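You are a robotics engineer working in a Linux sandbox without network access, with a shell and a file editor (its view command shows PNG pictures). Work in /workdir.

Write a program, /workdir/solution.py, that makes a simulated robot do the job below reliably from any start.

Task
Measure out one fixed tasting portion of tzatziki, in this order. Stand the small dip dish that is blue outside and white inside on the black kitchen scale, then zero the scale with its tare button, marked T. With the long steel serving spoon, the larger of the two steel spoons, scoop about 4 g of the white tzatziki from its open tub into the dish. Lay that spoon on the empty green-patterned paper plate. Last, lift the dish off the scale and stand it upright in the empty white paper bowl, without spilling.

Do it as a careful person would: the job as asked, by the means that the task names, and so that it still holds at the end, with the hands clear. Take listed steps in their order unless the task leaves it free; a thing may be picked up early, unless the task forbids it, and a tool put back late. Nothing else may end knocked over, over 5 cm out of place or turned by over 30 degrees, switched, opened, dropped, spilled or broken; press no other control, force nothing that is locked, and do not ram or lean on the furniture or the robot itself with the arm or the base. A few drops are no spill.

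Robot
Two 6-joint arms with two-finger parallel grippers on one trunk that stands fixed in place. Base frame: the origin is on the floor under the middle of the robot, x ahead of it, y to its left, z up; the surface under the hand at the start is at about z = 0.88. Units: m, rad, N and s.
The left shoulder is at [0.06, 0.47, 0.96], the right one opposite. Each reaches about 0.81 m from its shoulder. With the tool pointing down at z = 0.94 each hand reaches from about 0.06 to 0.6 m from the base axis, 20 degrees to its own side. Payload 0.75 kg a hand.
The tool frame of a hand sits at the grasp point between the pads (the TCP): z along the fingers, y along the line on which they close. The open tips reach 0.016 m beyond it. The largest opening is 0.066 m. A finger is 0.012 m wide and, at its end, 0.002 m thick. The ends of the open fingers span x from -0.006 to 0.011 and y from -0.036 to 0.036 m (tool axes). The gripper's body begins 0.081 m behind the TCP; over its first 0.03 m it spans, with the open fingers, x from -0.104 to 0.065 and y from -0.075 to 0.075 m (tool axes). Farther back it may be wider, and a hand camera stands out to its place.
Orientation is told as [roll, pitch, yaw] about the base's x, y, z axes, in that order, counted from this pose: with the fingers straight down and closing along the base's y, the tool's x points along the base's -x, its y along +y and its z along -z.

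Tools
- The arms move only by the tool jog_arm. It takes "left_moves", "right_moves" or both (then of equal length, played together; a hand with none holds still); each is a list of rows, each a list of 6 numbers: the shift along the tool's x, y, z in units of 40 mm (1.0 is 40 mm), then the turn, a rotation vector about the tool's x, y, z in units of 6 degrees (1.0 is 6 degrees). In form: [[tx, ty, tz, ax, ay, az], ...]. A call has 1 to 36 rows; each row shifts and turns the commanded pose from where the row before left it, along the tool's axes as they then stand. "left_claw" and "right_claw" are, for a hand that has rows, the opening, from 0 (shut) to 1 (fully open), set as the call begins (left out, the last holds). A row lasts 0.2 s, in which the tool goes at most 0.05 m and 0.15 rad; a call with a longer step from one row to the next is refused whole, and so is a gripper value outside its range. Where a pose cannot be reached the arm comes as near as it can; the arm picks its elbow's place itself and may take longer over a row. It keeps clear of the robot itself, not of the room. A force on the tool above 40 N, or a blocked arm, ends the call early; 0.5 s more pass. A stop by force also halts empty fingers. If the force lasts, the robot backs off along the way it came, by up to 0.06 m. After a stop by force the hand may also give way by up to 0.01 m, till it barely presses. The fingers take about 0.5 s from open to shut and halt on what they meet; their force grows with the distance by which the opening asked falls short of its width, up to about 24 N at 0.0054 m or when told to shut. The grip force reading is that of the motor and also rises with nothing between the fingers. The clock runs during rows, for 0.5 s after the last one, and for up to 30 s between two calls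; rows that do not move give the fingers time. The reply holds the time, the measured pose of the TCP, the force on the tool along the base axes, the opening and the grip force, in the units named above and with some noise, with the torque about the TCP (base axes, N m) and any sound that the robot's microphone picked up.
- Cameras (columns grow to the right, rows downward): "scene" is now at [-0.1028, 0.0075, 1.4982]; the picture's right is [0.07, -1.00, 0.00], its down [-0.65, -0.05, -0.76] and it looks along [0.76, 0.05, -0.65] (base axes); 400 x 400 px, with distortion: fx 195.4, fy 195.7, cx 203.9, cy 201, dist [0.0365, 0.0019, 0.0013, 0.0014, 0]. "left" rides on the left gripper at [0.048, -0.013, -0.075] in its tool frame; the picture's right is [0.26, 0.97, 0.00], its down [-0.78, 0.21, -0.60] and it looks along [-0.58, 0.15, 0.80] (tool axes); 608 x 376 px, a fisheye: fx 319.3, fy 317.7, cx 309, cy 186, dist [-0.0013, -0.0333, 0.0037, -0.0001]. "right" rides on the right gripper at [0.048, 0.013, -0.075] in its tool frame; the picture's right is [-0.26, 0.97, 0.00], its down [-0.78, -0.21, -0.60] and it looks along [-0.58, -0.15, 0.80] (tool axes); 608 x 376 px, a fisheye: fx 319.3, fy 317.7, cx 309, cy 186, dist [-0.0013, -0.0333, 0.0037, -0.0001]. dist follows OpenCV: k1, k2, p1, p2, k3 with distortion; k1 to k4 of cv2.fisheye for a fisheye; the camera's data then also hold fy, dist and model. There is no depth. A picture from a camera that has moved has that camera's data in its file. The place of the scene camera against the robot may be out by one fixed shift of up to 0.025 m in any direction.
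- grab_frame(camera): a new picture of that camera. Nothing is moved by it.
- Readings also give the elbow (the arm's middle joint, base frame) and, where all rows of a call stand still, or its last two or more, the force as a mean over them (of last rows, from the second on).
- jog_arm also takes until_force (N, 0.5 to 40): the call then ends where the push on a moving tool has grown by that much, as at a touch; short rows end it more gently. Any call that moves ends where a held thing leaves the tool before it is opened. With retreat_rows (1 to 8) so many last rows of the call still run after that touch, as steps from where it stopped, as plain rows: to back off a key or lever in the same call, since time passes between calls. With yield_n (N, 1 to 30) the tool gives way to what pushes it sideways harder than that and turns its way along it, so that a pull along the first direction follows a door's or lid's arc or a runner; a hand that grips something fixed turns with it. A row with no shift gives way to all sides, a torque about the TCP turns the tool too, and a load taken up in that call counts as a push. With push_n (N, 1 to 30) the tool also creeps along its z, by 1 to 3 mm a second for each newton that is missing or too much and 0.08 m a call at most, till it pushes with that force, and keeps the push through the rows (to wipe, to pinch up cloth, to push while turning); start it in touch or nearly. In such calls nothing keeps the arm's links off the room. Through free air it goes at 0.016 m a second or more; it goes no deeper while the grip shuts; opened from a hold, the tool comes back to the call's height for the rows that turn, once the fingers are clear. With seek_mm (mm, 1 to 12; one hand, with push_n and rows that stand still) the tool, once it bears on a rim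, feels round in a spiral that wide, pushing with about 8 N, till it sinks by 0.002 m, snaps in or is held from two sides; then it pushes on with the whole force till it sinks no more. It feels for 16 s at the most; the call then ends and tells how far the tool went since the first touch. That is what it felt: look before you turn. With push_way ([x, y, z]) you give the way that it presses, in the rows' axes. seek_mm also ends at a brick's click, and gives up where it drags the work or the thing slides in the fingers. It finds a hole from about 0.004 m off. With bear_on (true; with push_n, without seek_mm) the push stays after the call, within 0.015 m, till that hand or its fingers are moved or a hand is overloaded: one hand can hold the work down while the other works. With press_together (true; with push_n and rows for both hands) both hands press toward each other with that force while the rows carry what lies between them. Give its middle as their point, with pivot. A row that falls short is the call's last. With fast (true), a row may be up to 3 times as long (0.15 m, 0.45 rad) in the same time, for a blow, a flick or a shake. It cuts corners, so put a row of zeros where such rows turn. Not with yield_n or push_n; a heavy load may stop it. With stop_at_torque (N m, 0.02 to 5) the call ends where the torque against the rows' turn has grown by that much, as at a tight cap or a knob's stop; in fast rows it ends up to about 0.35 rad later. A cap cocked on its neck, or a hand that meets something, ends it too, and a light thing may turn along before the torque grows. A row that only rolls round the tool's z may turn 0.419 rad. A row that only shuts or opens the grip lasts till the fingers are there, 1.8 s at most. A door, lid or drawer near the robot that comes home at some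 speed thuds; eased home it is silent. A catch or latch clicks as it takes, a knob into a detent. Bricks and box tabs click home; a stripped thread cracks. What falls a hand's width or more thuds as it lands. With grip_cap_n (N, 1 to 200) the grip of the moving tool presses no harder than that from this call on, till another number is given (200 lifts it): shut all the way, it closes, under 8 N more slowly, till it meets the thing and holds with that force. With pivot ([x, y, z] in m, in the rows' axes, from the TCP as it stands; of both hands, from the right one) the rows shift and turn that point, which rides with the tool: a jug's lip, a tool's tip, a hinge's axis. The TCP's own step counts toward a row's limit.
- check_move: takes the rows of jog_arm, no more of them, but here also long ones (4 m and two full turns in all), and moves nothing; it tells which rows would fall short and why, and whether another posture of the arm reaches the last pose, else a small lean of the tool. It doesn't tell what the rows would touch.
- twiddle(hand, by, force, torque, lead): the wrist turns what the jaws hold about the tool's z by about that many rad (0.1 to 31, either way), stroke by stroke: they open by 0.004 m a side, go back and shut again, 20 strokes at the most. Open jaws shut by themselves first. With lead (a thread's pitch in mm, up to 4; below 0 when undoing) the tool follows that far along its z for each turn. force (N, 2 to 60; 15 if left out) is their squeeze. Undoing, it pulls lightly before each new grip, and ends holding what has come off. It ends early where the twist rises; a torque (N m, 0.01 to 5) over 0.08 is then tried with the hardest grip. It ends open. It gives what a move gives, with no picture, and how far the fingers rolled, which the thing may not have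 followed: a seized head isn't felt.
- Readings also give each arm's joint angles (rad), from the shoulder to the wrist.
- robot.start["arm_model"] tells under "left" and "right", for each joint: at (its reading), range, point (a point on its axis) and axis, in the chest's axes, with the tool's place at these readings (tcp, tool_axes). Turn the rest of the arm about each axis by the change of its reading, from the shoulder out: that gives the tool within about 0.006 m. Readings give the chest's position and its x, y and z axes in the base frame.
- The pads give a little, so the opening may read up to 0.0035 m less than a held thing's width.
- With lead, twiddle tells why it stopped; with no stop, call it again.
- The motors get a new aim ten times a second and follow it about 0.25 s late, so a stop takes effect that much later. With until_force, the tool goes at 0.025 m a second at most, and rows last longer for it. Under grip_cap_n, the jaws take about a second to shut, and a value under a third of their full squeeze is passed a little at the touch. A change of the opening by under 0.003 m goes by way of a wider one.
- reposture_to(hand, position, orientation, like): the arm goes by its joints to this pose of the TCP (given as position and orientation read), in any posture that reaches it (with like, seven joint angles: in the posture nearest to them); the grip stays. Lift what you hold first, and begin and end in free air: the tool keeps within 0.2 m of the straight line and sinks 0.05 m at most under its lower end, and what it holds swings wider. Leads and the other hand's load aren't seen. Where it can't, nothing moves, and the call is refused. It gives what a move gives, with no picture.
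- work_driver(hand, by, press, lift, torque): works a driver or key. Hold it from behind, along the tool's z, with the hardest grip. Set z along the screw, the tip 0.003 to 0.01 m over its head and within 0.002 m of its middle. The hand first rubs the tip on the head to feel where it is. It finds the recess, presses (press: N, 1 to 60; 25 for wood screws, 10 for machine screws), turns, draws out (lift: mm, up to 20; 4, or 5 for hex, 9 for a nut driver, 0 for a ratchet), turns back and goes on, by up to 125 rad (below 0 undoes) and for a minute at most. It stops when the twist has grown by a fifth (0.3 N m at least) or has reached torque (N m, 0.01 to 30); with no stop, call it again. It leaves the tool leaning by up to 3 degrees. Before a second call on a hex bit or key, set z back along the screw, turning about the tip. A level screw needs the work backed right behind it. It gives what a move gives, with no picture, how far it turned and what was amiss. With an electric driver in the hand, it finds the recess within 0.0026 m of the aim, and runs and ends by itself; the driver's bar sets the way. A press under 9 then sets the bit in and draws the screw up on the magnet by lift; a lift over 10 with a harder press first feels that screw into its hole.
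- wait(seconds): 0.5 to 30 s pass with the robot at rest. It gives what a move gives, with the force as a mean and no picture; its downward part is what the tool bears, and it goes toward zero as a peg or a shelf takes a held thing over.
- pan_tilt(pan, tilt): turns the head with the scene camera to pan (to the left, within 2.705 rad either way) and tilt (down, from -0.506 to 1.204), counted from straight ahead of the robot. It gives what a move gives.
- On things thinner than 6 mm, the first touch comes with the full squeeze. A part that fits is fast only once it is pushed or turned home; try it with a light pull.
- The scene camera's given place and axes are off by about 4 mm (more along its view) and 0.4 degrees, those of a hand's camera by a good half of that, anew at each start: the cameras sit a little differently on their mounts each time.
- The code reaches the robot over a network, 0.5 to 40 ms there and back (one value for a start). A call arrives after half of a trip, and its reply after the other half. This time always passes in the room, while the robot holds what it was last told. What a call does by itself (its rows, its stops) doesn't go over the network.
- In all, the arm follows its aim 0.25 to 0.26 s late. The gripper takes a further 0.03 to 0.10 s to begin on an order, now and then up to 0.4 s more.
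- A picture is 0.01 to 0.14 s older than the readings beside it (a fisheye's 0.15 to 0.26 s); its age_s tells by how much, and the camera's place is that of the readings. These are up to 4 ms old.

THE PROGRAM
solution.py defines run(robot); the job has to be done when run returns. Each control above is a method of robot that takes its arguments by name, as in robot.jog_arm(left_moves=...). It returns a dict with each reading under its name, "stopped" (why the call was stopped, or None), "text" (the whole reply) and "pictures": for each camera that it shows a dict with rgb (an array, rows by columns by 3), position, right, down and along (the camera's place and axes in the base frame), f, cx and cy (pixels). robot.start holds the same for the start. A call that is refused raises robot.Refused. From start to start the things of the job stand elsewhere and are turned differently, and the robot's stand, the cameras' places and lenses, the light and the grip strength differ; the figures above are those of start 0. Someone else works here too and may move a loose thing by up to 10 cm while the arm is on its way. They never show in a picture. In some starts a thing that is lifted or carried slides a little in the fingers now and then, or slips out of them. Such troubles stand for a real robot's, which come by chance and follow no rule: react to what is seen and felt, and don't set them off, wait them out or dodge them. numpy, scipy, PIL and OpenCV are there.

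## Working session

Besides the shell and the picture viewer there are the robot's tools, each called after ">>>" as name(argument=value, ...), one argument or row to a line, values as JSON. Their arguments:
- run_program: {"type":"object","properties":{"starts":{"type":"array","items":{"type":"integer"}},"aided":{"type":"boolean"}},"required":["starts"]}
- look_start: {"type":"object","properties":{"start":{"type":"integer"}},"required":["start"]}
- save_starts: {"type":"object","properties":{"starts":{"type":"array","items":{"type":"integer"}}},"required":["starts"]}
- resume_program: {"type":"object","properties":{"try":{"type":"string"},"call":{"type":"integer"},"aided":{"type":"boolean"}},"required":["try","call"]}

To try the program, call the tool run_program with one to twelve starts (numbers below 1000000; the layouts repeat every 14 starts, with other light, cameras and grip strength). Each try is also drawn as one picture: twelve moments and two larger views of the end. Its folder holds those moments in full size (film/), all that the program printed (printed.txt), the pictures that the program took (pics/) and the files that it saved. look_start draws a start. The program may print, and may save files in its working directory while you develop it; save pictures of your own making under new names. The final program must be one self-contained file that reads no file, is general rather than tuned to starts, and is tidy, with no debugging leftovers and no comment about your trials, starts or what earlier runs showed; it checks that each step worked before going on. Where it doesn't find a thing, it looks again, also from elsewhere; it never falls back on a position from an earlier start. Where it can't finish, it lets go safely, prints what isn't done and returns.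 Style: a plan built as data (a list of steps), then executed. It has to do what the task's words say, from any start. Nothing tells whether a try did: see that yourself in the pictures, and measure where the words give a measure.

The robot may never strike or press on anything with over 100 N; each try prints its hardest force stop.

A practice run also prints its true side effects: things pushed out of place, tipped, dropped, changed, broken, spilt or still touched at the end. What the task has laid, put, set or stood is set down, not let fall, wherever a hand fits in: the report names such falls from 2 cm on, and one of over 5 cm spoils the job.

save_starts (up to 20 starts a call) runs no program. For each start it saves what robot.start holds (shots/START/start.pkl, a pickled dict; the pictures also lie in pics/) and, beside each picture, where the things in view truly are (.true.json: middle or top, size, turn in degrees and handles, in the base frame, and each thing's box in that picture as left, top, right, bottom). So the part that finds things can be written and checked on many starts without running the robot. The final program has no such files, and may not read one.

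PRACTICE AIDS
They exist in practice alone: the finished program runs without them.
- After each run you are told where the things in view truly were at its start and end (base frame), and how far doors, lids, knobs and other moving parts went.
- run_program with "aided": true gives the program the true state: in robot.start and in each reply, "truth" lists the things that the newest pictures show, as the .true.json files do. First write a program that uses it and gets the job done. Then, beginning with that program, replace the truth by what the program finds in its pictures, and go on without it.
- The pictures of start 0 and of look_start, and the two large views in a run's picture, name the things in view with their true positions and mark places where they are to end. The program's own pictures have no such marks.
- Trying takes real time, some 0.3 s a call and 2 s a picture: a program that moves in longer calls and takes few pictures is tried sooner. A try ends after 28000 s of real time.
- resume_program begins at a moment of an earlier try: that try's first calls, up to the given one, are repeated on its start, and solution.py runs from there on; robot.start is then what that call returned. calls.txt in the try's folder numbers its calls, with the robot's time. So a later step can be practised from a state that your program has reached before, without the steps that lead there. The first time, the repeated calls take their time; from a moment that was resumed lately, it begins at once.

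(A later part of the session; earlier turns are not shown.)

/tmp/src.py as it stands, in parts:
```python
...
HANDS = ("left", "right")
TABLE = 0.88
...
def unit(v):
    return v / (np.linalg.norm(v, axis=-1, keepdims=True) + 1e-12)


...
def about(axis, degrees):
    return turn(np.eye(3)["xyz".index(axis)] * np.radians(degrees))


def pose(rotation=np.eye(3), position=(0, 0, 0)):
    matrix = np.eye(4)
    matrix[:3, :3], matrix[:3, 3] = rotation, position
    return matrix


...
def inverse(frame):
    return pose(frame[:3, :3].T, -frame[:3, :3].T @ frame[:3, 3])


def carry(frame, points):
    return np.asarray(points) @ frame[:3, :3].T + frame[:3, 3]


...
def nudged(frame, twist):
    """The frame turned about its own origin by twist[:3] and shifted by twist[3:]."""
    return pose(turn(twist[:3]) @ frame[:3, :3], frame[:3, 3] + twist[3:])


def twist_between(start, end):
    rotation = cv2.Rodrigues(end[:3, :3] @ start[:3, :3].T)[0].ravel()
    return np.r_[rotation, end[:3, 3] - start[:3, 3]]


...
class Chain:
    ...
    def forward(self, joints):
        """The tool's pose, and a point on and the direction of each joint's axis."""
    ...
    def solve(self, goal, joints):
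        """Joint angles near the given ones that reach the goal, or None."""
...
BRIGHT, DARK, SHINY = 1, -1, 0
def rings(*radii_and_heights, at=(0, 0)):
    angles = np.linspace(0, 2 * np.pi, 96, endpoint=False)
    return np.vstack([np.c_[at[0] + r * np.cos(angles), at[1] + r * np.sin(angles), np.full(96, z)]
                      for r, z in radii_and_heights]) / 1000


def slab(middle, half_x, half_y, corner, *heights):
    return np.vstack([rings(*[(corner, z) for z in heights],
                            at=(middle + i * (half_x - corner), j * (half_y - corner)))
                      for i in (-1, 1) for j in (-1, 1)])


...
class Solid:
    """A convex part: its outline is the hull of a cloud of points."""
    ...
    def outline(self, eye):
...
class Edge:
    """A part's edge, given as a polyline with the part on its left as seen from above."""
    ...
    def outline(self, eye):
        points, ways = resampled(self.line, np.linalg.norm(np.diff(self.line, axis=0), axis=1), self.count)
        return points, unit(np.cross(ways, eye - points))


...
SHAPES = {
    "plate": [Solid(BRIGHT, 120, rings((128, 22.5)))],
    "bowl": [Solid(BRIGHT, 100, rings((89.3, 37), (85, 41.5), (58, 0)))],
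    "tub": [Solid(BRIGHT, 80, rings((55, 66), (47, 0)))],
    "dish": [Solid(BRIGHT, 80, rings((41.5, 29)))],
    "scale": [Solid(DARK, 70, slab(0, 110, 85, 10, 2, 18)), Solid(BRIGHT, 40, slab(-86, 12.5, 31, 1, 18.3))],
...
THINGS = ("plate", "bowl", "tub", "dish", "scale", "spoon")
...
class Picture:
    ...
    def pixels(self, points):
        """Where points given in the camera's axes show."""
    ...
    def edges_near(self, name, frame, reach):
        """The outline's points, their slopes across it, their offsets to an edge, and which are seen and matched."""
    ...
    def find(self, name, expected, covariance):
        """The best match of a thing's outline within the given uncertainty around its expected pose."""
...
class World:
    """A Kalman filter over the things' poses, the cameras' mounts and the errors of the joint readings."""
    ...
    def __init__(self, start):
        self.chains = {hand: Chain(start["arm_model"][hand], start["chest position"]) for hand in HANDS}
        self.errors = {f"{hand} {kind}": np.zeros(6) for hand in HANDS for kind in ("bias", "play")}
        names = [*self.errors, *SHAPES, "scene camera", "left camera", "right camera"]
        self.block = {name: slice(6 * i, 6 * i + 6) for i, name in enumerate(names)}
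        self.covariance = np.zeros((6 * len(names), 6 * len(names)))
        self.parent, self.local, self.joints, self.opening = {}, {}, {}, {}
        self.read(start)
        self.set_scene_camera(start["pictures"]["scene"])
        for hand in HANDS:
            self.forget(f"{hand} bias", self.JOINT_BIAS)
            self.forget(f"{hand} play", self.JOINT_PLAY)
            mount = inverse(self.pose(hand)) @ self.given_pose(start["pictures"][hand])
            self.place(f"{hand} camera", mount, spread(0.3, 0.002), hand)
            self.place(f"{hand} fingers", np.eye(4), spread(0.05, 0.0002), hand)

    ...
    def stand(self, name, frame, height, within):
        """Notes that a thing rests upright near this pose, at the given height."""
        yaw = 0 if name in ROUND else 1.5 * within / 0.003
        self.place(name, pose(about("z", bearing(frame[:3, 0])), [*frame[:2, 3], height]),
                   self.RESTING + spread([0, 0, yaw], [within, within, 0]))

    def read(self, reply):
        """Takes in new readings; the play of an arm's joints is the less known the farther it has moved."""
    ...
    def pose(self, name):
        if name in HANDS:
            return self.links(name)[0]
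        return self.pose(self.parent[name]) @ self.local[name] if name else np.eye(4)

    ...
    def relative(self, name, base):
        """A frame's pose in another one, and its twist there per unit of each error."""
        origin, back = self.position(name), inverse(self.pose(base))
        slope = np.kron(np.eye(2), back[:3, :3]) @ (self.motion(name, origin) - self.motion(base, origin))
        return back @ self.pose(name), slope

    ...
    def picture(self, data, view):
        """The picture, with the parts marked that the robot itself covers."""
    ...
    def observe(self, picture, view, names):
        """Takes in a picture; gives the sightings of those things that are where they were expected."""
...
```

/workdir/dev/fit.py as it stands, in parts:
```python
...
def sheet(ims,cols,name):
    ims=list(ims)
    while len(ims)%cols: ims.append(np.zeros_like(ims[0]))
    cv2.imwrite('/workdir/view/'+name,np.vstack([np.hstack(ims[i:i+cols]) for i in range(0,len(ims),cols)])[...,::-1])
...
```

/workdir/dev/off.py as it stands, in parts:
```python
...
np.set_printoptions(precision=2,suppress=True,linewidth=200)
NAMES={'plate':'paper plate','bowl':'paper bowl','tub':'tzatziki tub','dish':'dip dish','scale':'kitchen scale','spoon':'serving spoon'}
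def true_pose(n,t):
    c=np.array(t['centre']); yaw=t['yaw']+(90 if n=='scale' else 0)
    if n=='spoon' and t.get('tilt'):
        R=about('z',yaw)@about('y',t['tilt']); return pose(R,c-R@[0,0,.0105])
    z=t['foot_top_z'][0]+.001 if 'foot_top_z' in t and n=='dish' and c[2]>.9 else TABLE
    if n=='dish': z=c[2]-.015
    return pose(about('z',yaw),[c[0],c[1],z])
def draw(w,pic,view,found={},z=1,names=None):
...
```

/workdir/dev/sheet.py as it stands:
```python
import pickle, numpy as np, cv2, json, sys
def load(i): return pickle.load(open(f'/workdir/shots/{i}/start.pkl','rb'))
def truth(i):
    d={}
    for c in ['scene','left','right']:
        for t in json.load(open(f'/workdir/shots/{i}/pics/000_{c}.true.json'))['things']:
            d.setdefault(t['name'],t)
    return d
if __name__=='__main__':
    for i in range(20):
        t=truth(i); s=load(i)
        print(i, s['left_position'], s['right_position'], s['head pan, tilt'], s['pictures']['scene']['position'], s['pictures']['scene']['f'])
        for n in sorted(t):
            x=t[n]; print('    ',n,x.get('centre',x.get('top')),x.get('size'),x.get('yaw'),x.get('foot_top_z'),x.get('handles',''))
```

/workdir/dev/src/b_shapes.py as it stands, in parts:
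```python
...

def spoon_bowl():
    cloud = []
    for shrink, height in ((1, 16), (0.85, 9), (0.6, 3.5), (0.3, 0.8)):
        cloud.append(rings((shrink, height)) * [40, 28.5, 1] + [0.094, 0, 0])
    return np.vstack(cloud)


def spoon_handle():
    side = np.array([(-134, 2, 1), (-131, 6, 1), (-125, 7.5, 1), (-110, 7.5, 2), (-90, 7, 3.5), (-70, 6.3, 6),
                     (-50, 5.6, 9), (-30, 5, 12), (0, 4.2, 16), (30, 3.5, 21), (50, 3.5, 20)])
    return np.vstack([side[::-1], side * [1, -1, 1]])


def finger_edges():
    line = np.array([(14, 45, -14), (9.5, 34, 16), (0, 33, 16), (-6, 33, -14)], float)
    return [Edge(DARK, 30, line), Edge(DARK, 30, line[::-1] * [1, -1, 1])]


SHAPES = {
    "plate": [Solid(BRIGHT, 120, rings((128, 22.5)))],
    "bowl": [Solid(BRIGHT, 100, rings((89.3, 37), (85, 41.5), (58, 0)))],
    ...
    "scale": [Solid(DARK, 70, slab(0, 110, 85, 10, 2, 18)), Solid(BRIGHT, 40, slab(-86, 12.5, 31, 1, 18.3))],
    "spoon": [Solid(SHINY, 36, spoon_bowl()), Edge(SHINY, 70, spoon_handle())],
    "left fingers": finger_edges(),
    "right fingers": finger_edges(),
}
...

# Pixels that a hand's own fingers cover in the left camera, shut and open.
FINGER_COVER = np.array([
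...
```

View /workdir/view/a.png

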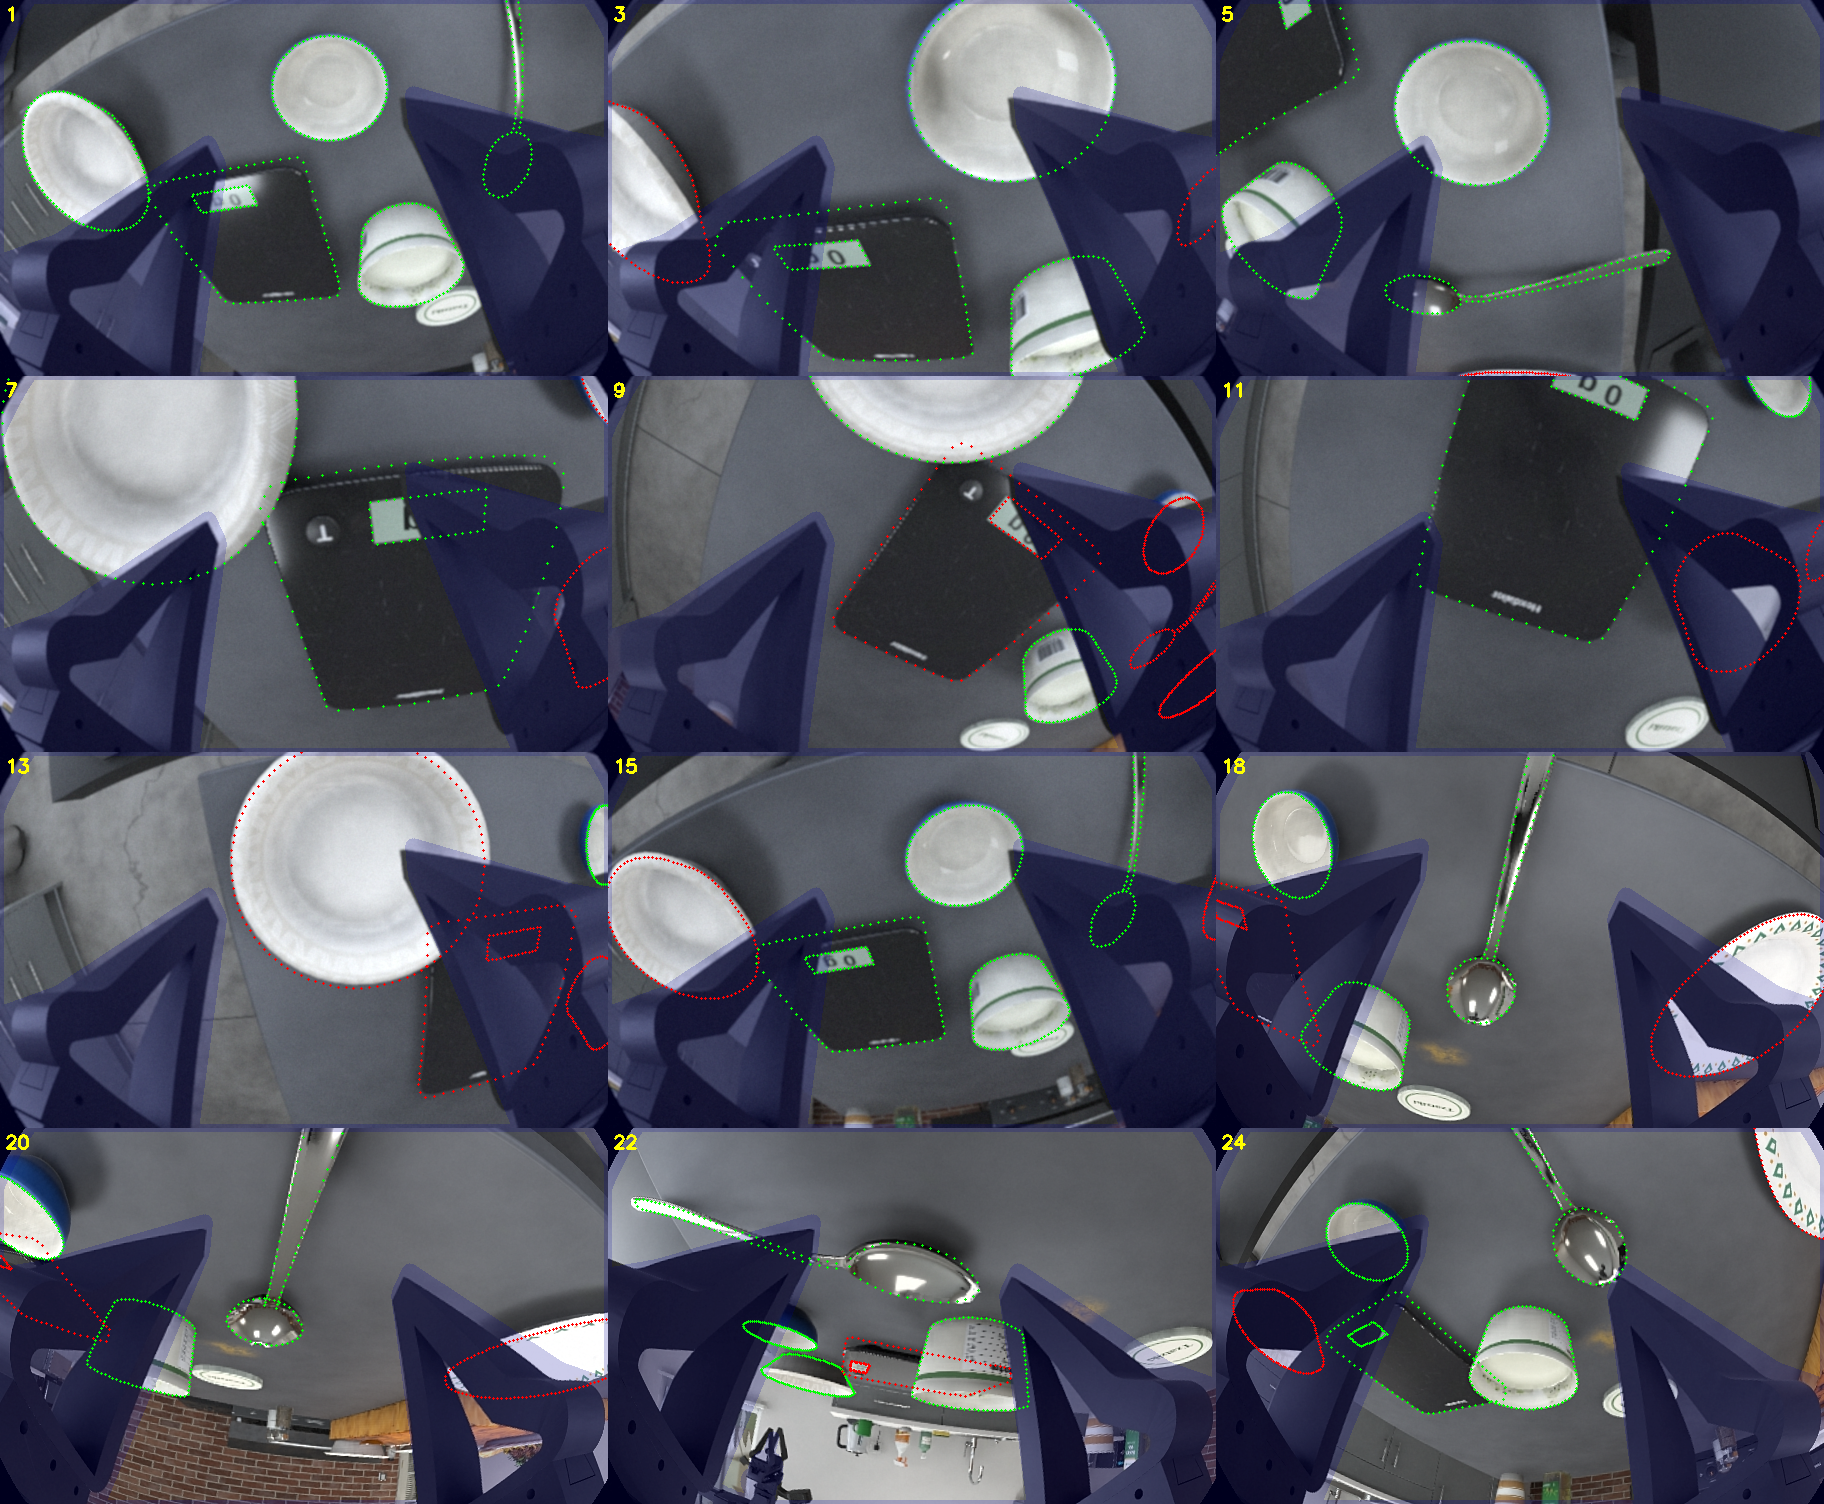

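```bash
cd /workdir/dev; cat > u3.py <<'E'
from off import *
import off
P=dict(pl_r=128,pl_z=22.5,b_r=89.3,b_z=37,b_r2=85,b_z2=41.5,b_r3=58,t_r=55,t_z=66,t_z2=62,t_r2=47,t_zb=1,d_r=41.5,d_z=29,
 s_x=110,s_y=85,s_c=10,s_z=18,s_z0=8,di_x=-86,di_hx=12.5,di_hy=31,di_z=18.3,
 sb_x=94,sb_a=40,sb_b=28.5,sb_z=16,sb_t=0,sb_e=0,sb_d=16,sb_p=2,h_end=-134)
HX=[-125,-110,-90,-60,-30,0,30,50]
for x,y,z in zip(HX,[7.5,7.5,7,6,5,4.2,3.5,3.5],[1,2,3.5,7.5,12,16,21,20]): P[f'hy{x}']=y; P[f'hz{x}']=z
def build(p):
    cl=[]
    for k in (1,.85,.6,.3):
        c=rings((k*1000,0)); x=c[:,0]*p['sb_a']; y=c[:,1]*p['sb_b']*(1+.1*p['sb_e']*c[:,0])
        cl.append(np.c_[x+p['sb_x'],y,p['sb_z']+.05*p['sb_t']*x-p['sb_d']*(1-k**p['sb_p'])]/1000)
    side=np.array([(p['h_end'],2,p['hz-125']),(p['h_end']+3,p['hy-125']*.8,p['hz-125'])]+[(x,p[f'hy{x}'],p[f'hz{x}']) for x in HX])
    return {"plate":[Solid(BRIGHT,120,rings((p['pl_r'],p['pl_z'])))],
    "bowl":[Solid(BRIGHT,100,rings((p['b_r'],p['b_z']),(p['b_r2'],p['b_z2']),(p['b_r3'],0)))],
    "tub":[Solid(BRIGHT,80,rings((p['t_r'],p['t_z']),(p['t_r'],p['t_z2']),(p['t_r2'],p['t_zb'])))],
    "dish":[Solid(BRIGHT,80,rings((p['d_r'],p['d_z'])))],
    "scale":[Solid(DARK,70,slab(0,p['s_x'],p['s_y'],p['s_c'],p['s_z0'],p['s_z'])),Solid(BRIGHT,40,slab(p['di_x'],p['di_hx'],p['di_hy'],.3,p['di_z']))],
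    "spoon":[Solid(SHINY,36,np.vstack(cl)),Edge(SHINY,70,np.vstack([side[::-1],side*[1,-1,1]]))]}
SHAPES.update(build(P))
obs=[]; poses={}
for run in ['003_start0','003_start1','003_start2']:
    L=pickle.load(open(f'/workdir/runs/{run}/log.pkl','rb'))
    w=World(L[0]); T={**truth(int(run.split('start')[1])),**{t['name']:t for r in L[:3] for t in r.get('truth') or []}}
    for n in THINGS: w.stand(n,true_pose(n,T[NAMES[n]]),TABLE,.001); poses[run,n]=w.pose(n)
    for i,r in enumerate(L[1:],1):
        w.read(r); v,d=list(r['pictures'].items())[0]; pic=w.picture(d,v); F=w.observe(pic,v,THINGS); pic.distances=None
        ok=[n for n in F if not any(t['name']==NAMES[n] and np.linalg.norm(np.array(t['centre'][:2])-poses[run,n][:2,3])>.002 for t in r.get('truth') or [])]
        if v!='scene' and len(ok)>=2: obs.append([run,pic,w.pose(v+' camera'),ok])
    print(run,[(t['name'],t['centre']) for r in (L[0],L[-1]) for t in r['truth'] if t['name']=='paper bowl'])
keys=list(P); tk=list(poses); P0=dict(P); poses0=dict(poses); n0=len(keys); n1=n0+3*len(tk); N=n1+6*len(obs); print(len(obs))
for it in range(7):
    base=build(P); alt=[build({**P,k:P[k]+.05}) for k in keys]
    A=np.zeros((N,N)); b=np.zeros(N); st={n:[] for n in THINGS}
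    for j,(run,pic,C,ok) in enumerate(obs):
        for n in ok:
            SHAPES.update(base); f=inverse(C)@poses[run,n]; X,Nn,tn=outline(n,f)
            S,o,tn,seen,m=pic.edges_near(n,f,4 if it<4 else 3)
            at=pic.pixels(carry(f,X)); ac=unit(pic.pixels(carry(f,X+1e-4*Nn))-at)
            J=np.zeros((len(X),N))
            for k,a in enumerate(alt):
                if all(np.array_equal(getattr(u,'cloud',getattr(u,'line',0)),getattr(v,'cloud',getattr(v,'line',0))) for u,v in zip(a[n],base[n])): continue
                SHAPES.update(a); J[:,k]=np.sum((pic.pixels(carry(f,outline(n,f)[0]))-at)*ac,1)/.05
            Sw=S@np.kron(np.eye(2),C[:3,:3].T); k=n0+3*tk.index((run,n)); J[:,k:k+3]=Sw[:,2:5]
            arm=poses[run,n][:3,3]-C[:3,3]; k=n1+6*j
            J[:,k:k+3]=-(Sw[:,:3]+np.cross(arm,Sw[:,3:])); J[:,k+3:k+6]=-Sw[:,3:]
            wt=m/(1+(o/1.)**2)*np.where(tn==0,.4,1)
            A+=J.T@(J*wt[:,None]); b+=J.T@(o*wt); st[n]+=list(o[m])
    pr=np.r_[np.ones(n0)/1.5**2,np.tile([1/.005**2,1/.0002**2,1/.0002**2],len(tk)),np.tile([1/.02**2]*3+[1/.005**2]*3,len(obs))]
    cur=np.r_[[P[k]-P0[k] for k in keys],np.concatenate([twist_between(poses0[k],poses[k])[2:5] for k in tk]),np.zeros(6*len(obs))]
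    d=np.linalg.solve(A+np.diag(pr),b-pr*cur)
    for k,v in zip(keys,d): P[k]+=v
    for k,v in zip(tk,d[n0:n1].reshape(-1,3)): poses[k]=nudged(poses[k],np.r_[0,0,v,0])
    for ob,v in zip(obs,d[n1:].reshape(-1,6)): ob[2]=nudged(ob[2],v)
    print({n:(len(v),round(float(np.median(np.abs(v))),2)) for n,v in st.items()})
print({k:round(float(v),2) for k,v in P.items()})
E
python3 u3.py
```

```text
003_start0 [('paper bowl', [0.36, -0.29, 0.901]), ('paper bowl', [0.359, -0.287, 0.901])]
003_start1 [('paper bowl', [0.31, -0.29, 0.901]), ('paper bowl', [0.307, -0.286, 0.901])]
003_start2 [('paper bowl', [0.31, -0.34, 0.901]), ('paper bowl', [0.307, -0.335, 0.901])]
68
{'plate': (953, 1.0), 'bowl': (601, 0.76), 'tub': (2850, 0.5), 'dish': (3132, 0.39), 'scale': (2759, 0.76), 'spoon': (2403, 1.01)}
{'plate': (995, 0.16), 'bowl': (598, 0.23), 'tub': (2852, 0.17), 'dish': (3125, 0.19), 'scale': (2824, 0.28), 'spoon': (2416, 0.81)}
{'plate': (997, 0.11), 'bowl': (597, 0.2), 'tub': (2856, 0.16), 'dish': (3123, 0.18), 'scale': (2844, 0.26), 'spoon': (2421, 0.68)}
{'plate': (997, 0.11), 'bowl': (597, 0.21), 'tub': (2857, 0.16), 'dish': (3122, 0.18), 'scale': (2874, 0.25), 'spoon': (2417, 0.61)}
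{'plate': (997, 0.11), 'bowl': (597, 0.21), 'tub': (2839, 0.16), 'dish': (3122, 0.18), 'scale': (2819, 0.24), 'spoon': (2383, 0.53)}
{'plate': (997, 0.11), 'bowl': (597, 0.21), 'tub': (2838, 0.16), 'dish': (3123, 0.18), 'scale': (2837, 0.24), 'spoon': (2389, 0.5)}
{'plate': (997, 0.11), 'bowl': (597, 0.21), 'tub': (2840, 0.16), 'dish': (3122, 0.18), 'scale': (2844, 0.25), 'spoon': (2388, 0.48)}
{'pl_r': 128.8, 'pl_z': 19.94, 'b_r': 90.2, 'b_z': 38.91, 'b_r2': 86.74, 'b_z2': 42.22, 'b_r3': 58.13, 't_r': 55.23, 't_z': 66.83, 't_z2': 63.52, 't_r2': 47.08, 't_zb': 0.89, 'd_r': 41.41, 'd_z': 29.8, 's_x': 109.87, 's_y': 84.03, 's_c': 18.29, 's_z': 16.25, 's_z0': 6.85, 'di_x': -85.57, 'di_hx': 12.24, 'di_hy': 30.17, 'di_z': 17.66, 'sb_x': 93.71, 'sb_a': 39.23, 'sb_b': 28.43, 'sb_z': 18.0, 'sb_t': 0.7, 'sb_e': -0.63, 'sb_d': 16.04, 'sb_p': 1.65, 'h_end': -134.33, 'hy-125': 8.23, 'hz-125': 1.39, 'hy-110': 7.87, 'hz-110': 1.24, 'hy-90': 8.04, 'hz-90': 1.89, 'hy-60': 7.25, 'hz-60': 6.46, 'hy-30': 5.79, 'hz-30': 11.6, 'hy0': 4.64, 'hz0': 16.1, 'hy30': 3.78, 'hz30': 20.35, 'hy50': 5.13, 'hz50': 19.43}
```

```bash
cd /workdir/dev; python3 - <<'E'
import re
s=open('src/b_shapes.py').read()
a=s.index('def spoon_bowl'); b=s.index('def finger_edges')
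s=s[:a]+'''def spoon_bowl():
    x, y, _ = rings(*[(1000 * share, 0) for share in (1, 0.85, 0.6, 0.3)]).T
    return np.c_[93.7 + 39.3 * x, 28.4 * y * (1 - 0.06 * x), 1.8 + 1.4 * x + 16.2 * np.hypot(x, y) ** 1.65] / 1000


def spoon_handle():
    side = np.array([(-134.3, 2, 1.4), (-131.3, 6.4, 1.4), (-125, 8.1, 1.4), (-110, 8, 1.3), (-90, 8, 2), (-60, 7.2, 6.5),
                     (-30, 5.8, 11.6), (0, 4.6, 16.1), (30, 3.8, 20.3), (50, 5, 19.5)])
    return np.vstack([side[::-1], side * [1, -1, 1]])


'''+s[b:]
a=s.index('    "plate": [Solid'); b=s.index('    "spoon": [Solid')
s=s[:a]+'''    "plate": [Solid(BRIGHT, 120, rings((128.8, 20)))],
    "bowl": [Solid(BRIGHT, 100, rings((90.2, 38.9), (86.7, 42.2), (58, 0)))],
    "tub": [Solid(BRIGHT, 80, rings((55.2, 66.8), (55.2, 63.5), (47.1, 0.9)))],
    "dish": [Solid(BRIGHT, 80, rings((41.4, 29.8)))],
    "scale": [Solid(DARK, 70, slab(0, 109.9, 84, 18, 6.9, 16.3)), Solid(BRIGHT, 40, slab(-85.6, 12.2, 30.2, 0.3, 17.7))],
'''+s[b:]
open('src/b_shapes.py','w').write(s)
E
cat > u4.py <<'E'
from off import *
from scipy.optimize import least_squares
s=load(0); w=World(s); pic=w.picture(s['pictures']['left'],'left'); f=w.relative('left fingers','left camera')[0]
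def px(X,d): return pic.pixels(carry(f,(np.array(X)+d)/1000))
def dl(u,a,b): 
    t=unit(b-a); return (u-a)@[t[1],-t[0]]
def res(p):
    A,B,C,D=np.array([p[0],p[1],-14]),np.array([p[2],p[3],16]),np.array([p[4],33,p[5]]),np.array([p[6],33,-14]); d=p[7:10]; m=np.array([1,-1,1])
    r=[]
    for sg,(b,c,a_,d_) in ((m,((206,94),(203,124),(130,116),(154,241))),(1,((409,142),(398,166),(484,190),(412,271)))):
        r+=list(px(B*sg,d)-b)+list(px(C*sg,d)-c)+[dl(px(A*sg,d),np.array(b),np.array(a_)),dl(px(D*sg,d),np.array(c),np.array(d_))]
    r+=list(px(B*[1,0,1],d)-(311,117))
    return np.r_[r,d*.3,(p[5]-16),(p[3]-34.5),(p[0]-14)*.05,(p[1]-45)*.05]
r=least_squares(res,[14,45,9.5,34,0,16,-6,0,0,0]); print(r.x,r.fun)
p=r.x; line=np.array([(p[0],p[1],-14),(p[2],p[3],16),(p[4],33,p[5]),(p[6],33,-14)])
def mk(line): return [Edge(DARK,30,line),Edge(DARK,30,line[::-1]*[1,-1,1])]
D=[]
for i in range(20):
    s=load(i); w=World(s)
    for h in HANDS:
        pic=Picture(s['pictures'][h]); D.append((i,h,w,pic))
for rev in (1,-1):
    SHAPES['left fingers']=SHAPES['right fingers']=mk(line[::rev]); out=[]
    for i,h,w,pic in D:
        f,sl=w.relative(h+' fingers',h+' camera'); g=pic.find(h+' fingers',f,sl@w.covariance@sl.T); out.append(np.r_[g.support,1000*(carry(inverse(f)@g.frame,[0,0,.01])-[0,0,.01])])
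    out=np.array(out); print(rev,out[:,0],np.median(out,0),out.std(0))
    if rev==1 or np.median(out[:,0])>best: best=np.median(out[:,0]); R=rev
SHAPES['left fingers']=SHAPES['right fingers']=mk(line[::R]); ims=[]
for i,h,w,pic in D[:12]:
    F=w.observe(pic,h,[h+' fingers']); ims.append(draw(w,pic,h,F,1,[h+' fingers'])[40:300,60:560])
sheet(ims,3,'a.png')
E
python3 u4.py
```

```text
[18.25 34.41  9.42 33.47 -0.28 15.19 -7.7   0.12 -2.25 -1.38] [-0.09  0.13  0.46 -1.   -0.03 -0.33  0.18  0.45 -0.71  0.88 -0.04 -0.21  0.69 -0.27  0.04 -0.68 -0.41 -0.81 -1.03  0.21 -0.53]
1 [0.93 0.73 0.87 0.83 0.9  0.58 0.95 0.7  0.92 0.97 0.92 0.62 0.88 0.72 0.93 0.57 0.88 0.83 0.85 0.7  0.77 0.85 0.95 0.63 0.87 0.93 0.83 0.75 0.92 0.7  0.88 0.68 0.78 0.82 0.73 0.75 0.75 0.87 0.9
 0.72] [ 0.83 -1.2  -0.48  0.01] [0.11 1.67 1.62 2.14]
-1 [0.   0.15 0.08 0.05 0.03 0.38 0.03 0.17 0.02 0.22 0.05 0.25 0.02 0.28 0.05 0.33 0.17 0.2  0.07 0.13 0.27 0.2  0.12 0.4  0.1  0.15 0.05 0.4  0.15 0.17 0.07 0.28 0.13 0.27 0.08 0.17 0.   0.22 0.1
 0.35] [ 0.15 -0.   -1.54  0.08] [0.11 1.98 2.67 1.28]
```

View /workdir/view/a.png

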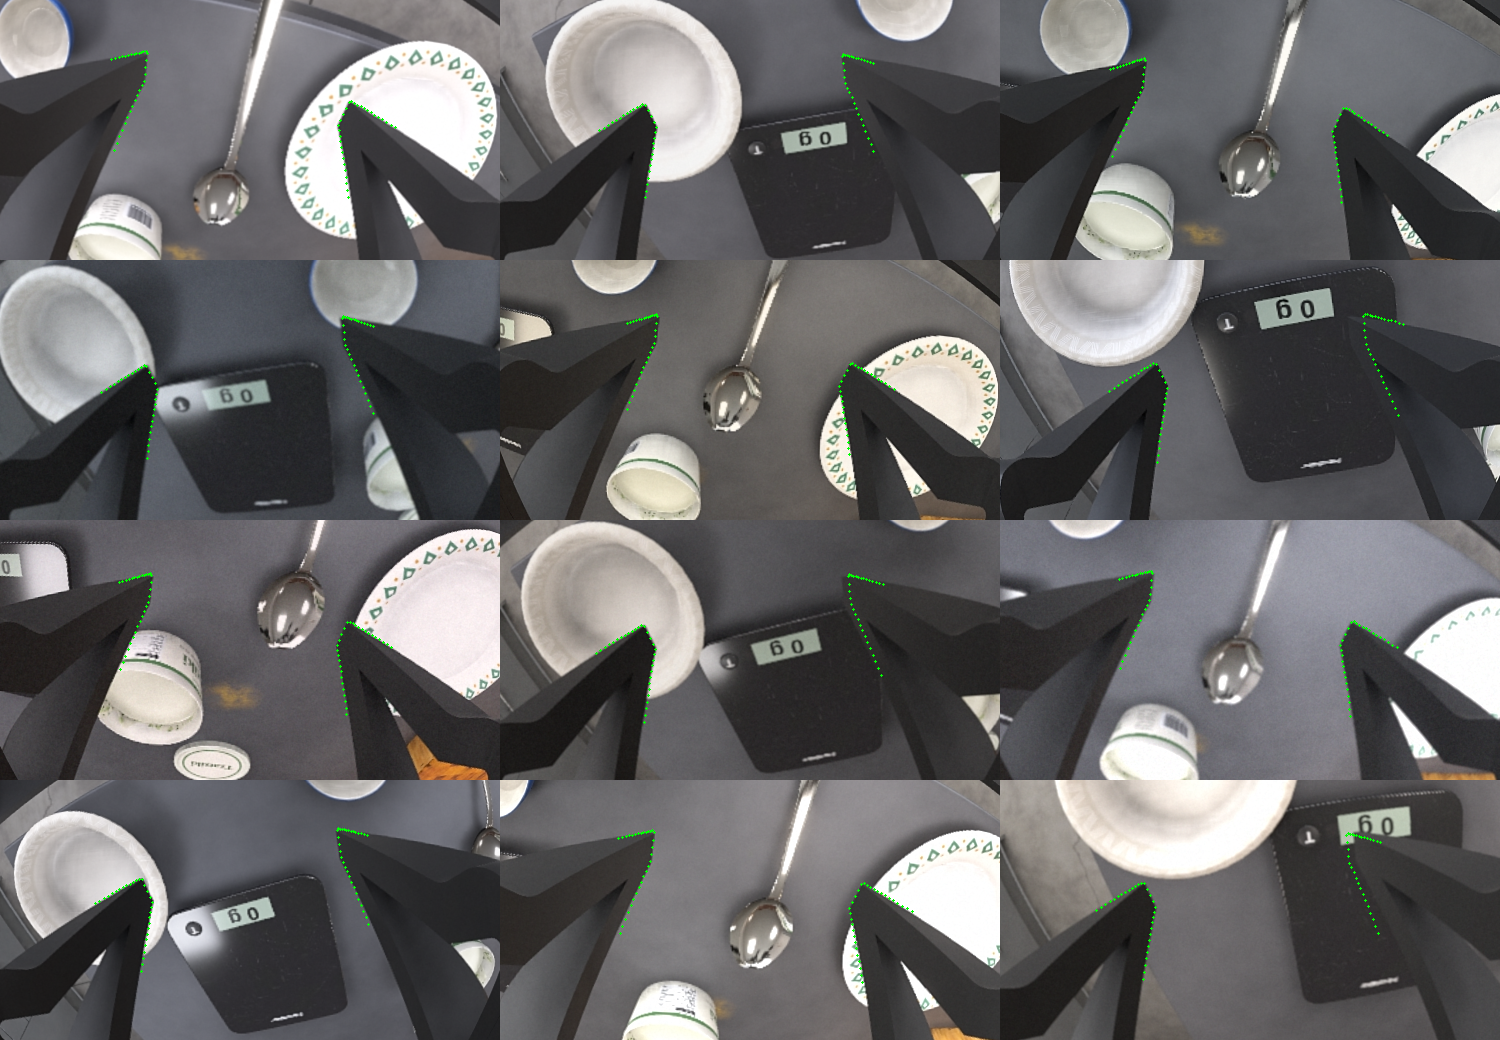

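```bash
cd /workdir/dev; cat > u5.py <<'E'
from off import *
line=np.array([(20,34.4,-20),(9.4,33.5,16),(-.3,33,15.3),(-9,33,-20)])
p0=np.array([line,line]); p=p0.copy()   # far, near (positive y)
def mk(p,h):
    a,b=(p[0],p[1]) if h=='left' else (p[1],p[0])
    return [Edge(DARK,40,a),Edge(DARK,40,b[::-1]*[1,-1,1])]
D=[]
for i in range(20):
    s=load(i); w=World(s)
    for h in HANDS:
        pic=Picture(s['pictures'][h]); n=h+' fingers'; SHAPES[n]=mk(p,h); f,sl=w.relative(n,h+' camera'); g=pic.find(n,f,sl@w.covariance@sl.T); pic.distances=None
        if g.support>.68: D.append([h,pic,f,twist_between(f,g.frame)])
print(len(D)); N=24+6*len(D)
for it in range(8):
    A=np.zeros((N,N)); b=np.zeros(N); st=[]; su=[]
    for j,(h,pic,f0,t) in enumerate(D):
        n=h+' fingers'; SHAPES[n]=mk(p,h); f=nudged(f0,t); X,Nn,_=outline(n,f); S,o,tn,seen,m=pic.edges_near(n,f,4 if it<3 else 2.5)
        at=pic.pixels(carry(f,X)); ac=unit(pic.pixels(carry(f,X+1e-4*Nn))-at); J=np.zeros((len(X),N))
        for k in range(24):
            SHAPES[n]=mk(p+.02*np.eye(24)[k].reshape(2,4,3),h); J[:,k]=np.sum((pic.pixels(carry(f,outline(n,f)[0]))-at)*ac,1)/.02
        J[:,24+6*j:30+6*j]=S; wt=m/(1+o**2); A+=J.T@(J*wt[:,None]); b+=J.T@(o*wt); st+=list(o[m]); su.append(np.mean(m&(np.abs(o)<1.5)))
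    sg=np.ones((2,4,3))*1.5; sg[:,[0,3],2]=.01; sg[:,:,1]=.5; sg[:,2:,1]=.02
    pr=np.r_[1/sg.ravel()**2,np.tile([1/.005**2]*3+[1/.002**2]*3,len(D))]*1.
    d=np.linalg.solve(A+np.diag(pr),b-pr*np.r_[(p-p0).ravel(),np.concatenate([x[3] for x in D])])
    p+=d[:24].reshape(2,4,3)
    for x,v in zip(D,d[24:].reshape(-1,6)): x[3]=x[3]+v
    print(np.median(np.abs(st)),np.mean(su))
print(p); T=np.array([x[2][:3,:3].T@x[3][3:]*[1,1 if x[0]=='left' else -1,1] for x in D])*1000; print(T.mean(0),T.std(0),np.array(su))
E
python3 u5.py
```

```text
34
0.7909992432593044 0.7014705882352941
0.2680454010595612 0.8779411764705882
0.17199152315611668 0.8849264705882354
0.16313888258030532 0.8878676470588235
0.1531487367028665 0.8889705882352942
0.15865300820009492 0.89375
0.1497491970581974 0.888235294117647
0.14659301068838926 0.8963235294117646
[[[ 19.11  34.84 -20.  ]
  [  8.09  33.09  16.89]
  [ -2.    33.    16.55]
  [ -9.62  33.   -20.  ]]

 [[ 20.65  34.99 -20.  ]
  [  8.95  32.75  15.49]
  [ -2.04  33.    16.72]
  [ -5.23  33.   -20.  ]]]
[-0.12  0.06  0.08] [1.72 1.75 2.44] [0.99 0.81 0.97 0.97 0.94 0.96 0.76 0.96 0.99 0.95 0.97 0.99 0.99 0.95 0.95 0.6  0.94 0.99 0.95 0.97 0.97 0.72 0.97 0.76 0.9  0.54 0.97 0.86 0.95 0.78 0.94 0.96 0.97 0.55]
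```

```bash
cd /workdir/dev; python3 - <<'E'
s=open('src/b_shapes.py').read()
a=s.index('def finger_edges'); b=s.index('SHAPES = {')
s=s[:a]+'''def finger_edges(hand):
    far = np.array([(19.1, 34.8, -20), (8.1, 33.1, 16.9), (-2, 33, 16.5), (-9.6, 33, -20)])
    near = np.array([(20.6, 35, -20), (9, 32.8, 15.5), (-2, 33, 16.7), (-5.2, 33, -20)])
    one, other = (far, near) if hand == "left" else (near, far)
    return [Edge(DARK, 40, one), Edge(DARK, 40, other[::-1] * [1, -1, 1])]


'''+s[b:].replace('"left fingers": finger_edges()','"left fingers": finger_edges("left")').replace('"right fingers": finger_edges()','"right fingers": finger_edges("right")')
open('src/b_shapes.py','w').write(s)
E
cat > u6.py <<'E'
from off import *
for run in ['003_start0','003_start1','003_start2']:
    L=pickle.load(open(f'/workdir/runs/{run}/log.pkl','rb')); w=World(L[0])
    for h in HANDS:
        c=w.chains[h]; prev=np.array(L[0][h+'_joint angles'])[c.used]; R=[]
        for r in L[1:]:
            q=np.array(r[h+'_joint angles'])[c.used]
            if np.abs(q-prev).max()<.01: continue
            p,Rm=r['cmd'][h]; qc=c.solve(pose(Rm,p),q)
            if qc is not None:
                P=c.forward(q)[1]; R.append(np.r_[np.degrees(q-prev),np.degrees(qc-q),np.linalg.norm((P[4]-P[1])[:2])])
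            prev=q
        R=np.array(R); print(run,h)
        for j in range(6):
            for sg in (1,-1):
                m=R[:,j]*sg>2; o=np.argsort(R[m,12])
                print('  j',j+1,'+' if sg>0 else '-',' '.join(f'{a:.2f}'+(f'@{b:.2f}' if j in(1,2) else '') for a,b in zip(R[m,6+j][o],R[m,12][o])),end=' |' if sg>0 else '\n')
E
python3 u6.py
```

```text
003_start0 left
  j 1 + 0.65 0.19 -3.11 0.48 0.29 |  j 1 - 0.99 0.10 -0.05 0.02
  j 2 + 32.51@0.38 0.60@0.42 1.05@0.42 0.38@0.48 1.27@0.48 |  j 2 - 0.10@0.22 31.20@0.27 16.88@0.30 -0.80@0.31 -0.82@0.37 -0.33@0.42
  j 3 + -0.64@0.22 -47.31@0.27 -32.34@0.30 0.10@0.31 0.33@0.37 -0.36@0.42 0.46@0.42 |  j 3 - -52.75@0.38 -0.60@0.42 -1.17@0.42 -0.10@0.48 -1.37@0.48
  j 4 + 4.57 -15.67 -0.47 0.19 -0.37 |  j 4 - -0.29 7.76 -0.42
  j 5 + 0.78 34.85 39.10 0.19 0.46 0.43 -0.21 0.74 |  j 5 - 32.90 -0.39 -0.38 0.14 -0.29
  j 6 + -5.37 1.21 0.18 -6.60 0.50 0.25 |  j 6 - 0.83 15.95 0.55 -0.16 -0.10 0.26
003_start0 right
  j 1 + -4.32 -0.43 -0.00 -0.08 |  j 1 - 26.69 8.84 7.35 -0.02 0.02 -0.24 -0.39 -0.08 -0.21
  j 2 + 16.83@0.32 26.10@0.39 0.41@0.46 0.74@0.46 0.73@0.47 |  j 2 - 16.42@0.13 18.20@0.18 -1.08@0.34 20.04@0.36 -1.50@0.44 -1.90@0.44 -1.55@0.45
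  j 3 + -34.09@0.13 -33.84@0.18 -0.04@0.34 -41.57@0.36 0.34@0.44 -0.32@0.45 |  j 3 - -33.44@0.32 -46.99@0.39 -0.14@0.44 -0.46@0.45 -0.24@0.46 -0.24@0.46 -0.68@0.46 -0.55@0.47
  j 4 + -12.58 -1.76 -0.40 |  j 4 - 9.15 2.00
  j 5 + 30.23 31.14 35.56 -0.00 0.25 -0.11 0.23 |  j 5 - 31.87 -0.04 37.41 0.06 0.27 -0.00 -0.06
  j 6 + 15.04 -2.93 -0.06 -0.02 |  j 6 - 34.66 17.73 0.17 2.54 0.00 -0.30 -0.45 -0.51 -0.21 -0.14
003_start1 left
  j 1 + 0.57 -6.25 -0.06 0.06 -0.12 -3.23 |  j 1 - 0.32 0.03 -0.17 -0.05 -0.19
  j 2 + 0.75@0.38 0.98@0.39 21.41@0.39 1.62@0.44 0.67@0.45 |  j 2 - -0.37@0.23 -1.06@0.27 22.30@0.28 11.80@0.30 -0.54@0.35 -0.30@0.37
  j 3 + 0.13@0.23 0.22@0.27 -34.91@0.28 -23.81@0.30 0.09@0.35 0.11@0.37 0.40@0.39 |  j 3 - -0.56@0.38 -0.58@0.39 -34.63@0.39 -1.49@0.44 -0.54@0.45
  j 4 + 5.71 -0.51 0.22 0.04 |  j 4 - 2.75 0.24 -0.01 9.21
  j 5 + 0.19 27.16 0.48 27.91 0.13 0.32 0.28 |  j 5 - 0.07 26.40 -0.07 0.50 -0.34
  j 6 + 1.03 -6.86 -3.15 -0.27 0.10 -0.10 -8.32 |  j 6 - 0.17 0.45 -0.19 -0.17 -0.35
003_start1 right
  j 1 + 3.15 -0.80 -3.38 0.07 0.06 |  j 1 - 12.86 0.11 4.11 0.20 -0.12 -0.15 0.04 -0.52
  j 2 + 11.13@0.31 14.42@0.40 16.13@0.42 0.56@0.43 0.03@0.49 |  j 2 - 10.70@0.16 13.01@0.18 -0.95@0.29 -1.02@0.39 -1.05@0.41 -1.16@0.44 -1.73@0.47
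  j 3 + -18.69@0.16 -20.10@0.18 0.24@0.29 -0.27@0.41 -0.78@0.44 0.38@0.47 |  j 3 - -19.19@0.31 -0.27@0.39 -24.84@0.40 -29.27@0.42 -0.16@0.47 -0.28@0.48 0.41@0.49
  j 4 + -4.97 -0.55 0.08 |  j 4 - 0.32 1.75
  j 5 + 16.50 16.73 -0.05 21.73 0.64 -0.01 -0.25 -0.04 |  j 5 - 16.61 -0.38 19.74 0.25 -0.02 -0.15 -0.48
  j 6 + 5.51 -1.13 0.51 -0.10 |  j 6 - 16.03 0.49 9.89 0.36 0.70 0.11 0.19 -0.52 -0.59 -0.31
003_start2 left
  j 1 + 0.72 -8.62 0.37 -4.78 0.43 0.50 |  j 1 - 0.77 0.33 0.41 0.08
  j 2 + 33.29@0.41 -0.11@0.43 0.75@0.43 0.62@0.47 0.36@0.49 |  j 2 - 0.10@0.22 -1.03@0.30 28.03@0.30 14.97@0.30 -1.24@0.40 -0.91@0.40
  j 3 + 0.02@0.22 0.54@0.30 -45.34@0.30 -29.73@0.30 0.51@0.40 0.42@0.40 0.38@0.44 |  j 3 - -57.24@0.41 0.54@0.43 -0.69@0.43 -0.86@0.47 -0.17@0.49
  j 4 + 8.75 -11.83 -0.52 0.39 -0.40 -0.14 |  j 4 - -0.30 14.78 -0.40
  j 5 + 33.23 40.05 -0.44 0.39 0.14 0.29 0.03 |  j 5 - 0.23 -0.55 31.54 -0.14 -0.23 -0.24
  j 6 + 0.69 -10.42 0.24 -14.26 0.42 0.24 |  j 6 - 0.56 11.53 0.32 -0.46 -0.04 0.03
003_start2 right
  j 1 + 0.21 -0.13 -0.14 -0.71 -0.45 0.01 |  j 1 - 0.34 -0.06 0.32 -0.22 0.03 -0.21 -0.25 0.10
  j 2 + 2.63@0.33 1.19@0.39 -0.13@0.45 1.67@0.49 0.10@0.54 |  j 2 - 1.69@0.20 1.24@0.21 -0.73@0.27 -0.94@0.37 -1.07@0.38 -1.23@0.41 -1.36@0.43 -0.19@0.45
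  j 3 + 0.01@0.20 0.25@0.21 0.10@0.27 0.01@0.38 0.44@0.43 0.14@0.43 0.49@0.45 |  j 3 - -0.87@0.33 -0.63@0.37 -0.38@0.44 -0.51@0.45 0.09@0.45 -0.04@0.49 -0.24@0.54
  j 4 + -0.08 -0.19 |  j 4 - 0.59 0.06
  j 5 + 0.20 0.26 0.20 0.30 0.14 -0.14 0.02 0.15 |  j 5 - 0.18 0.00 0.32 -0.02 -0.58 -0.20 -0.33
  j 6 + 0.22 0.11 0.16 -0.46 0.06 |  j 6 - 0.30 0.22 0.38 -0.17 0.21 0.02 0.16 -0.02 -0.57 -0.51
```

```bash
cd /workdir; cat > dev/e12.py <<'E'
from scipy.spatial.transform import Rotation as Rot
np.set_printoptions(precision=2,suppress=True,linewidth=200)
def flat(yaw,dip): return about('z',yaw)@about('y',dip)@np.array([[0,0,1.],[1,0,0],[0,1,0]])
DOWN=np.diag([-1.,1,-1])
def rows(a,b):
    t=twist_between(a,b); n=int(max(np.linalg.norm(t[:3])/.1,np.linalg.norm(t[3:])/.03))+1; out=[]
    for i in range(n):
        R=nudged(a,t*i/n)[:3,:3]; out.append([*(R.T@t[3:]/n/.04),*(np.degrees(R.T@t[:3])/n/6)])
    return [[float(v) for v in r] for r in out]
def run(robot):
    w=World(robot.start); aim={h:w.pose(h) for h in HANDS}
    def go(h,T,still=1):
        r=robot.jog_arm(**{h+'_moves':rows(aim[h],T)+[[0]*6]*still}); aim[h]=T; w.read(r)
        if r['stopped']: print('STOP',r['stopped'])
    go('right',pose(DOWN,[.3,-.35,1.1]))
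    for h,T in [('left',pose(flat(-20,45),[.3,.05,1.1])),('left',pose(flat(-20,25),[.28,-.1,1.06])),('left',pose(flat(0,25),[.22,.13,1.0])),('left',pose(DOWN,[.25,.35,1.1])),('right',pose(about('y',-17)@about('z',90)@DOWN,[.46,-.15,1.02]))]:
        go(h,T); c=w.chains[h]; q=c.solve(T,w.joints[h]); print(h,np.degrees(q),'lag',np.degrees(q-w.joints[h]))
        if T[1,3]==.35: continue
        for d in [3,0,-3,0,.3,.6,.9,.6,.3,0,-.3,-.6,-.9,-1.2,-1.8,-2.4]:
            qc=q+np.radians(d)*np.array([1,-1,1,1,1,1]); go(h,c.forward(qc)[0]); print('  ',d,np.degrees(qc-w.joints[h]))
        w.read(robot.wait(seconds=3)); print('   w',np.degrees(qc-w.joints[h]))
        T=c.forward(qc)[0]
        w.read(robot.reposture_to(hand=h,position=T[:3,3].tolist(),orientation=Rot.from_matrix(T[:3,:3]@DOWN).as_euler('xyz').tolist())); print('   r',np.degrees(qc-w.joints[h]))
E
cat > dev/mk2.sh <<'E'
#!/bin/bash
cd /workdir
cat dev/src/[a-y]_*.py "$@" > solution.py
python3 -m py_compile solution.py
E
chmod +x dev/mk2.sh; dev/mk2.sh dev/e12.py
```

```text
(no output)
```

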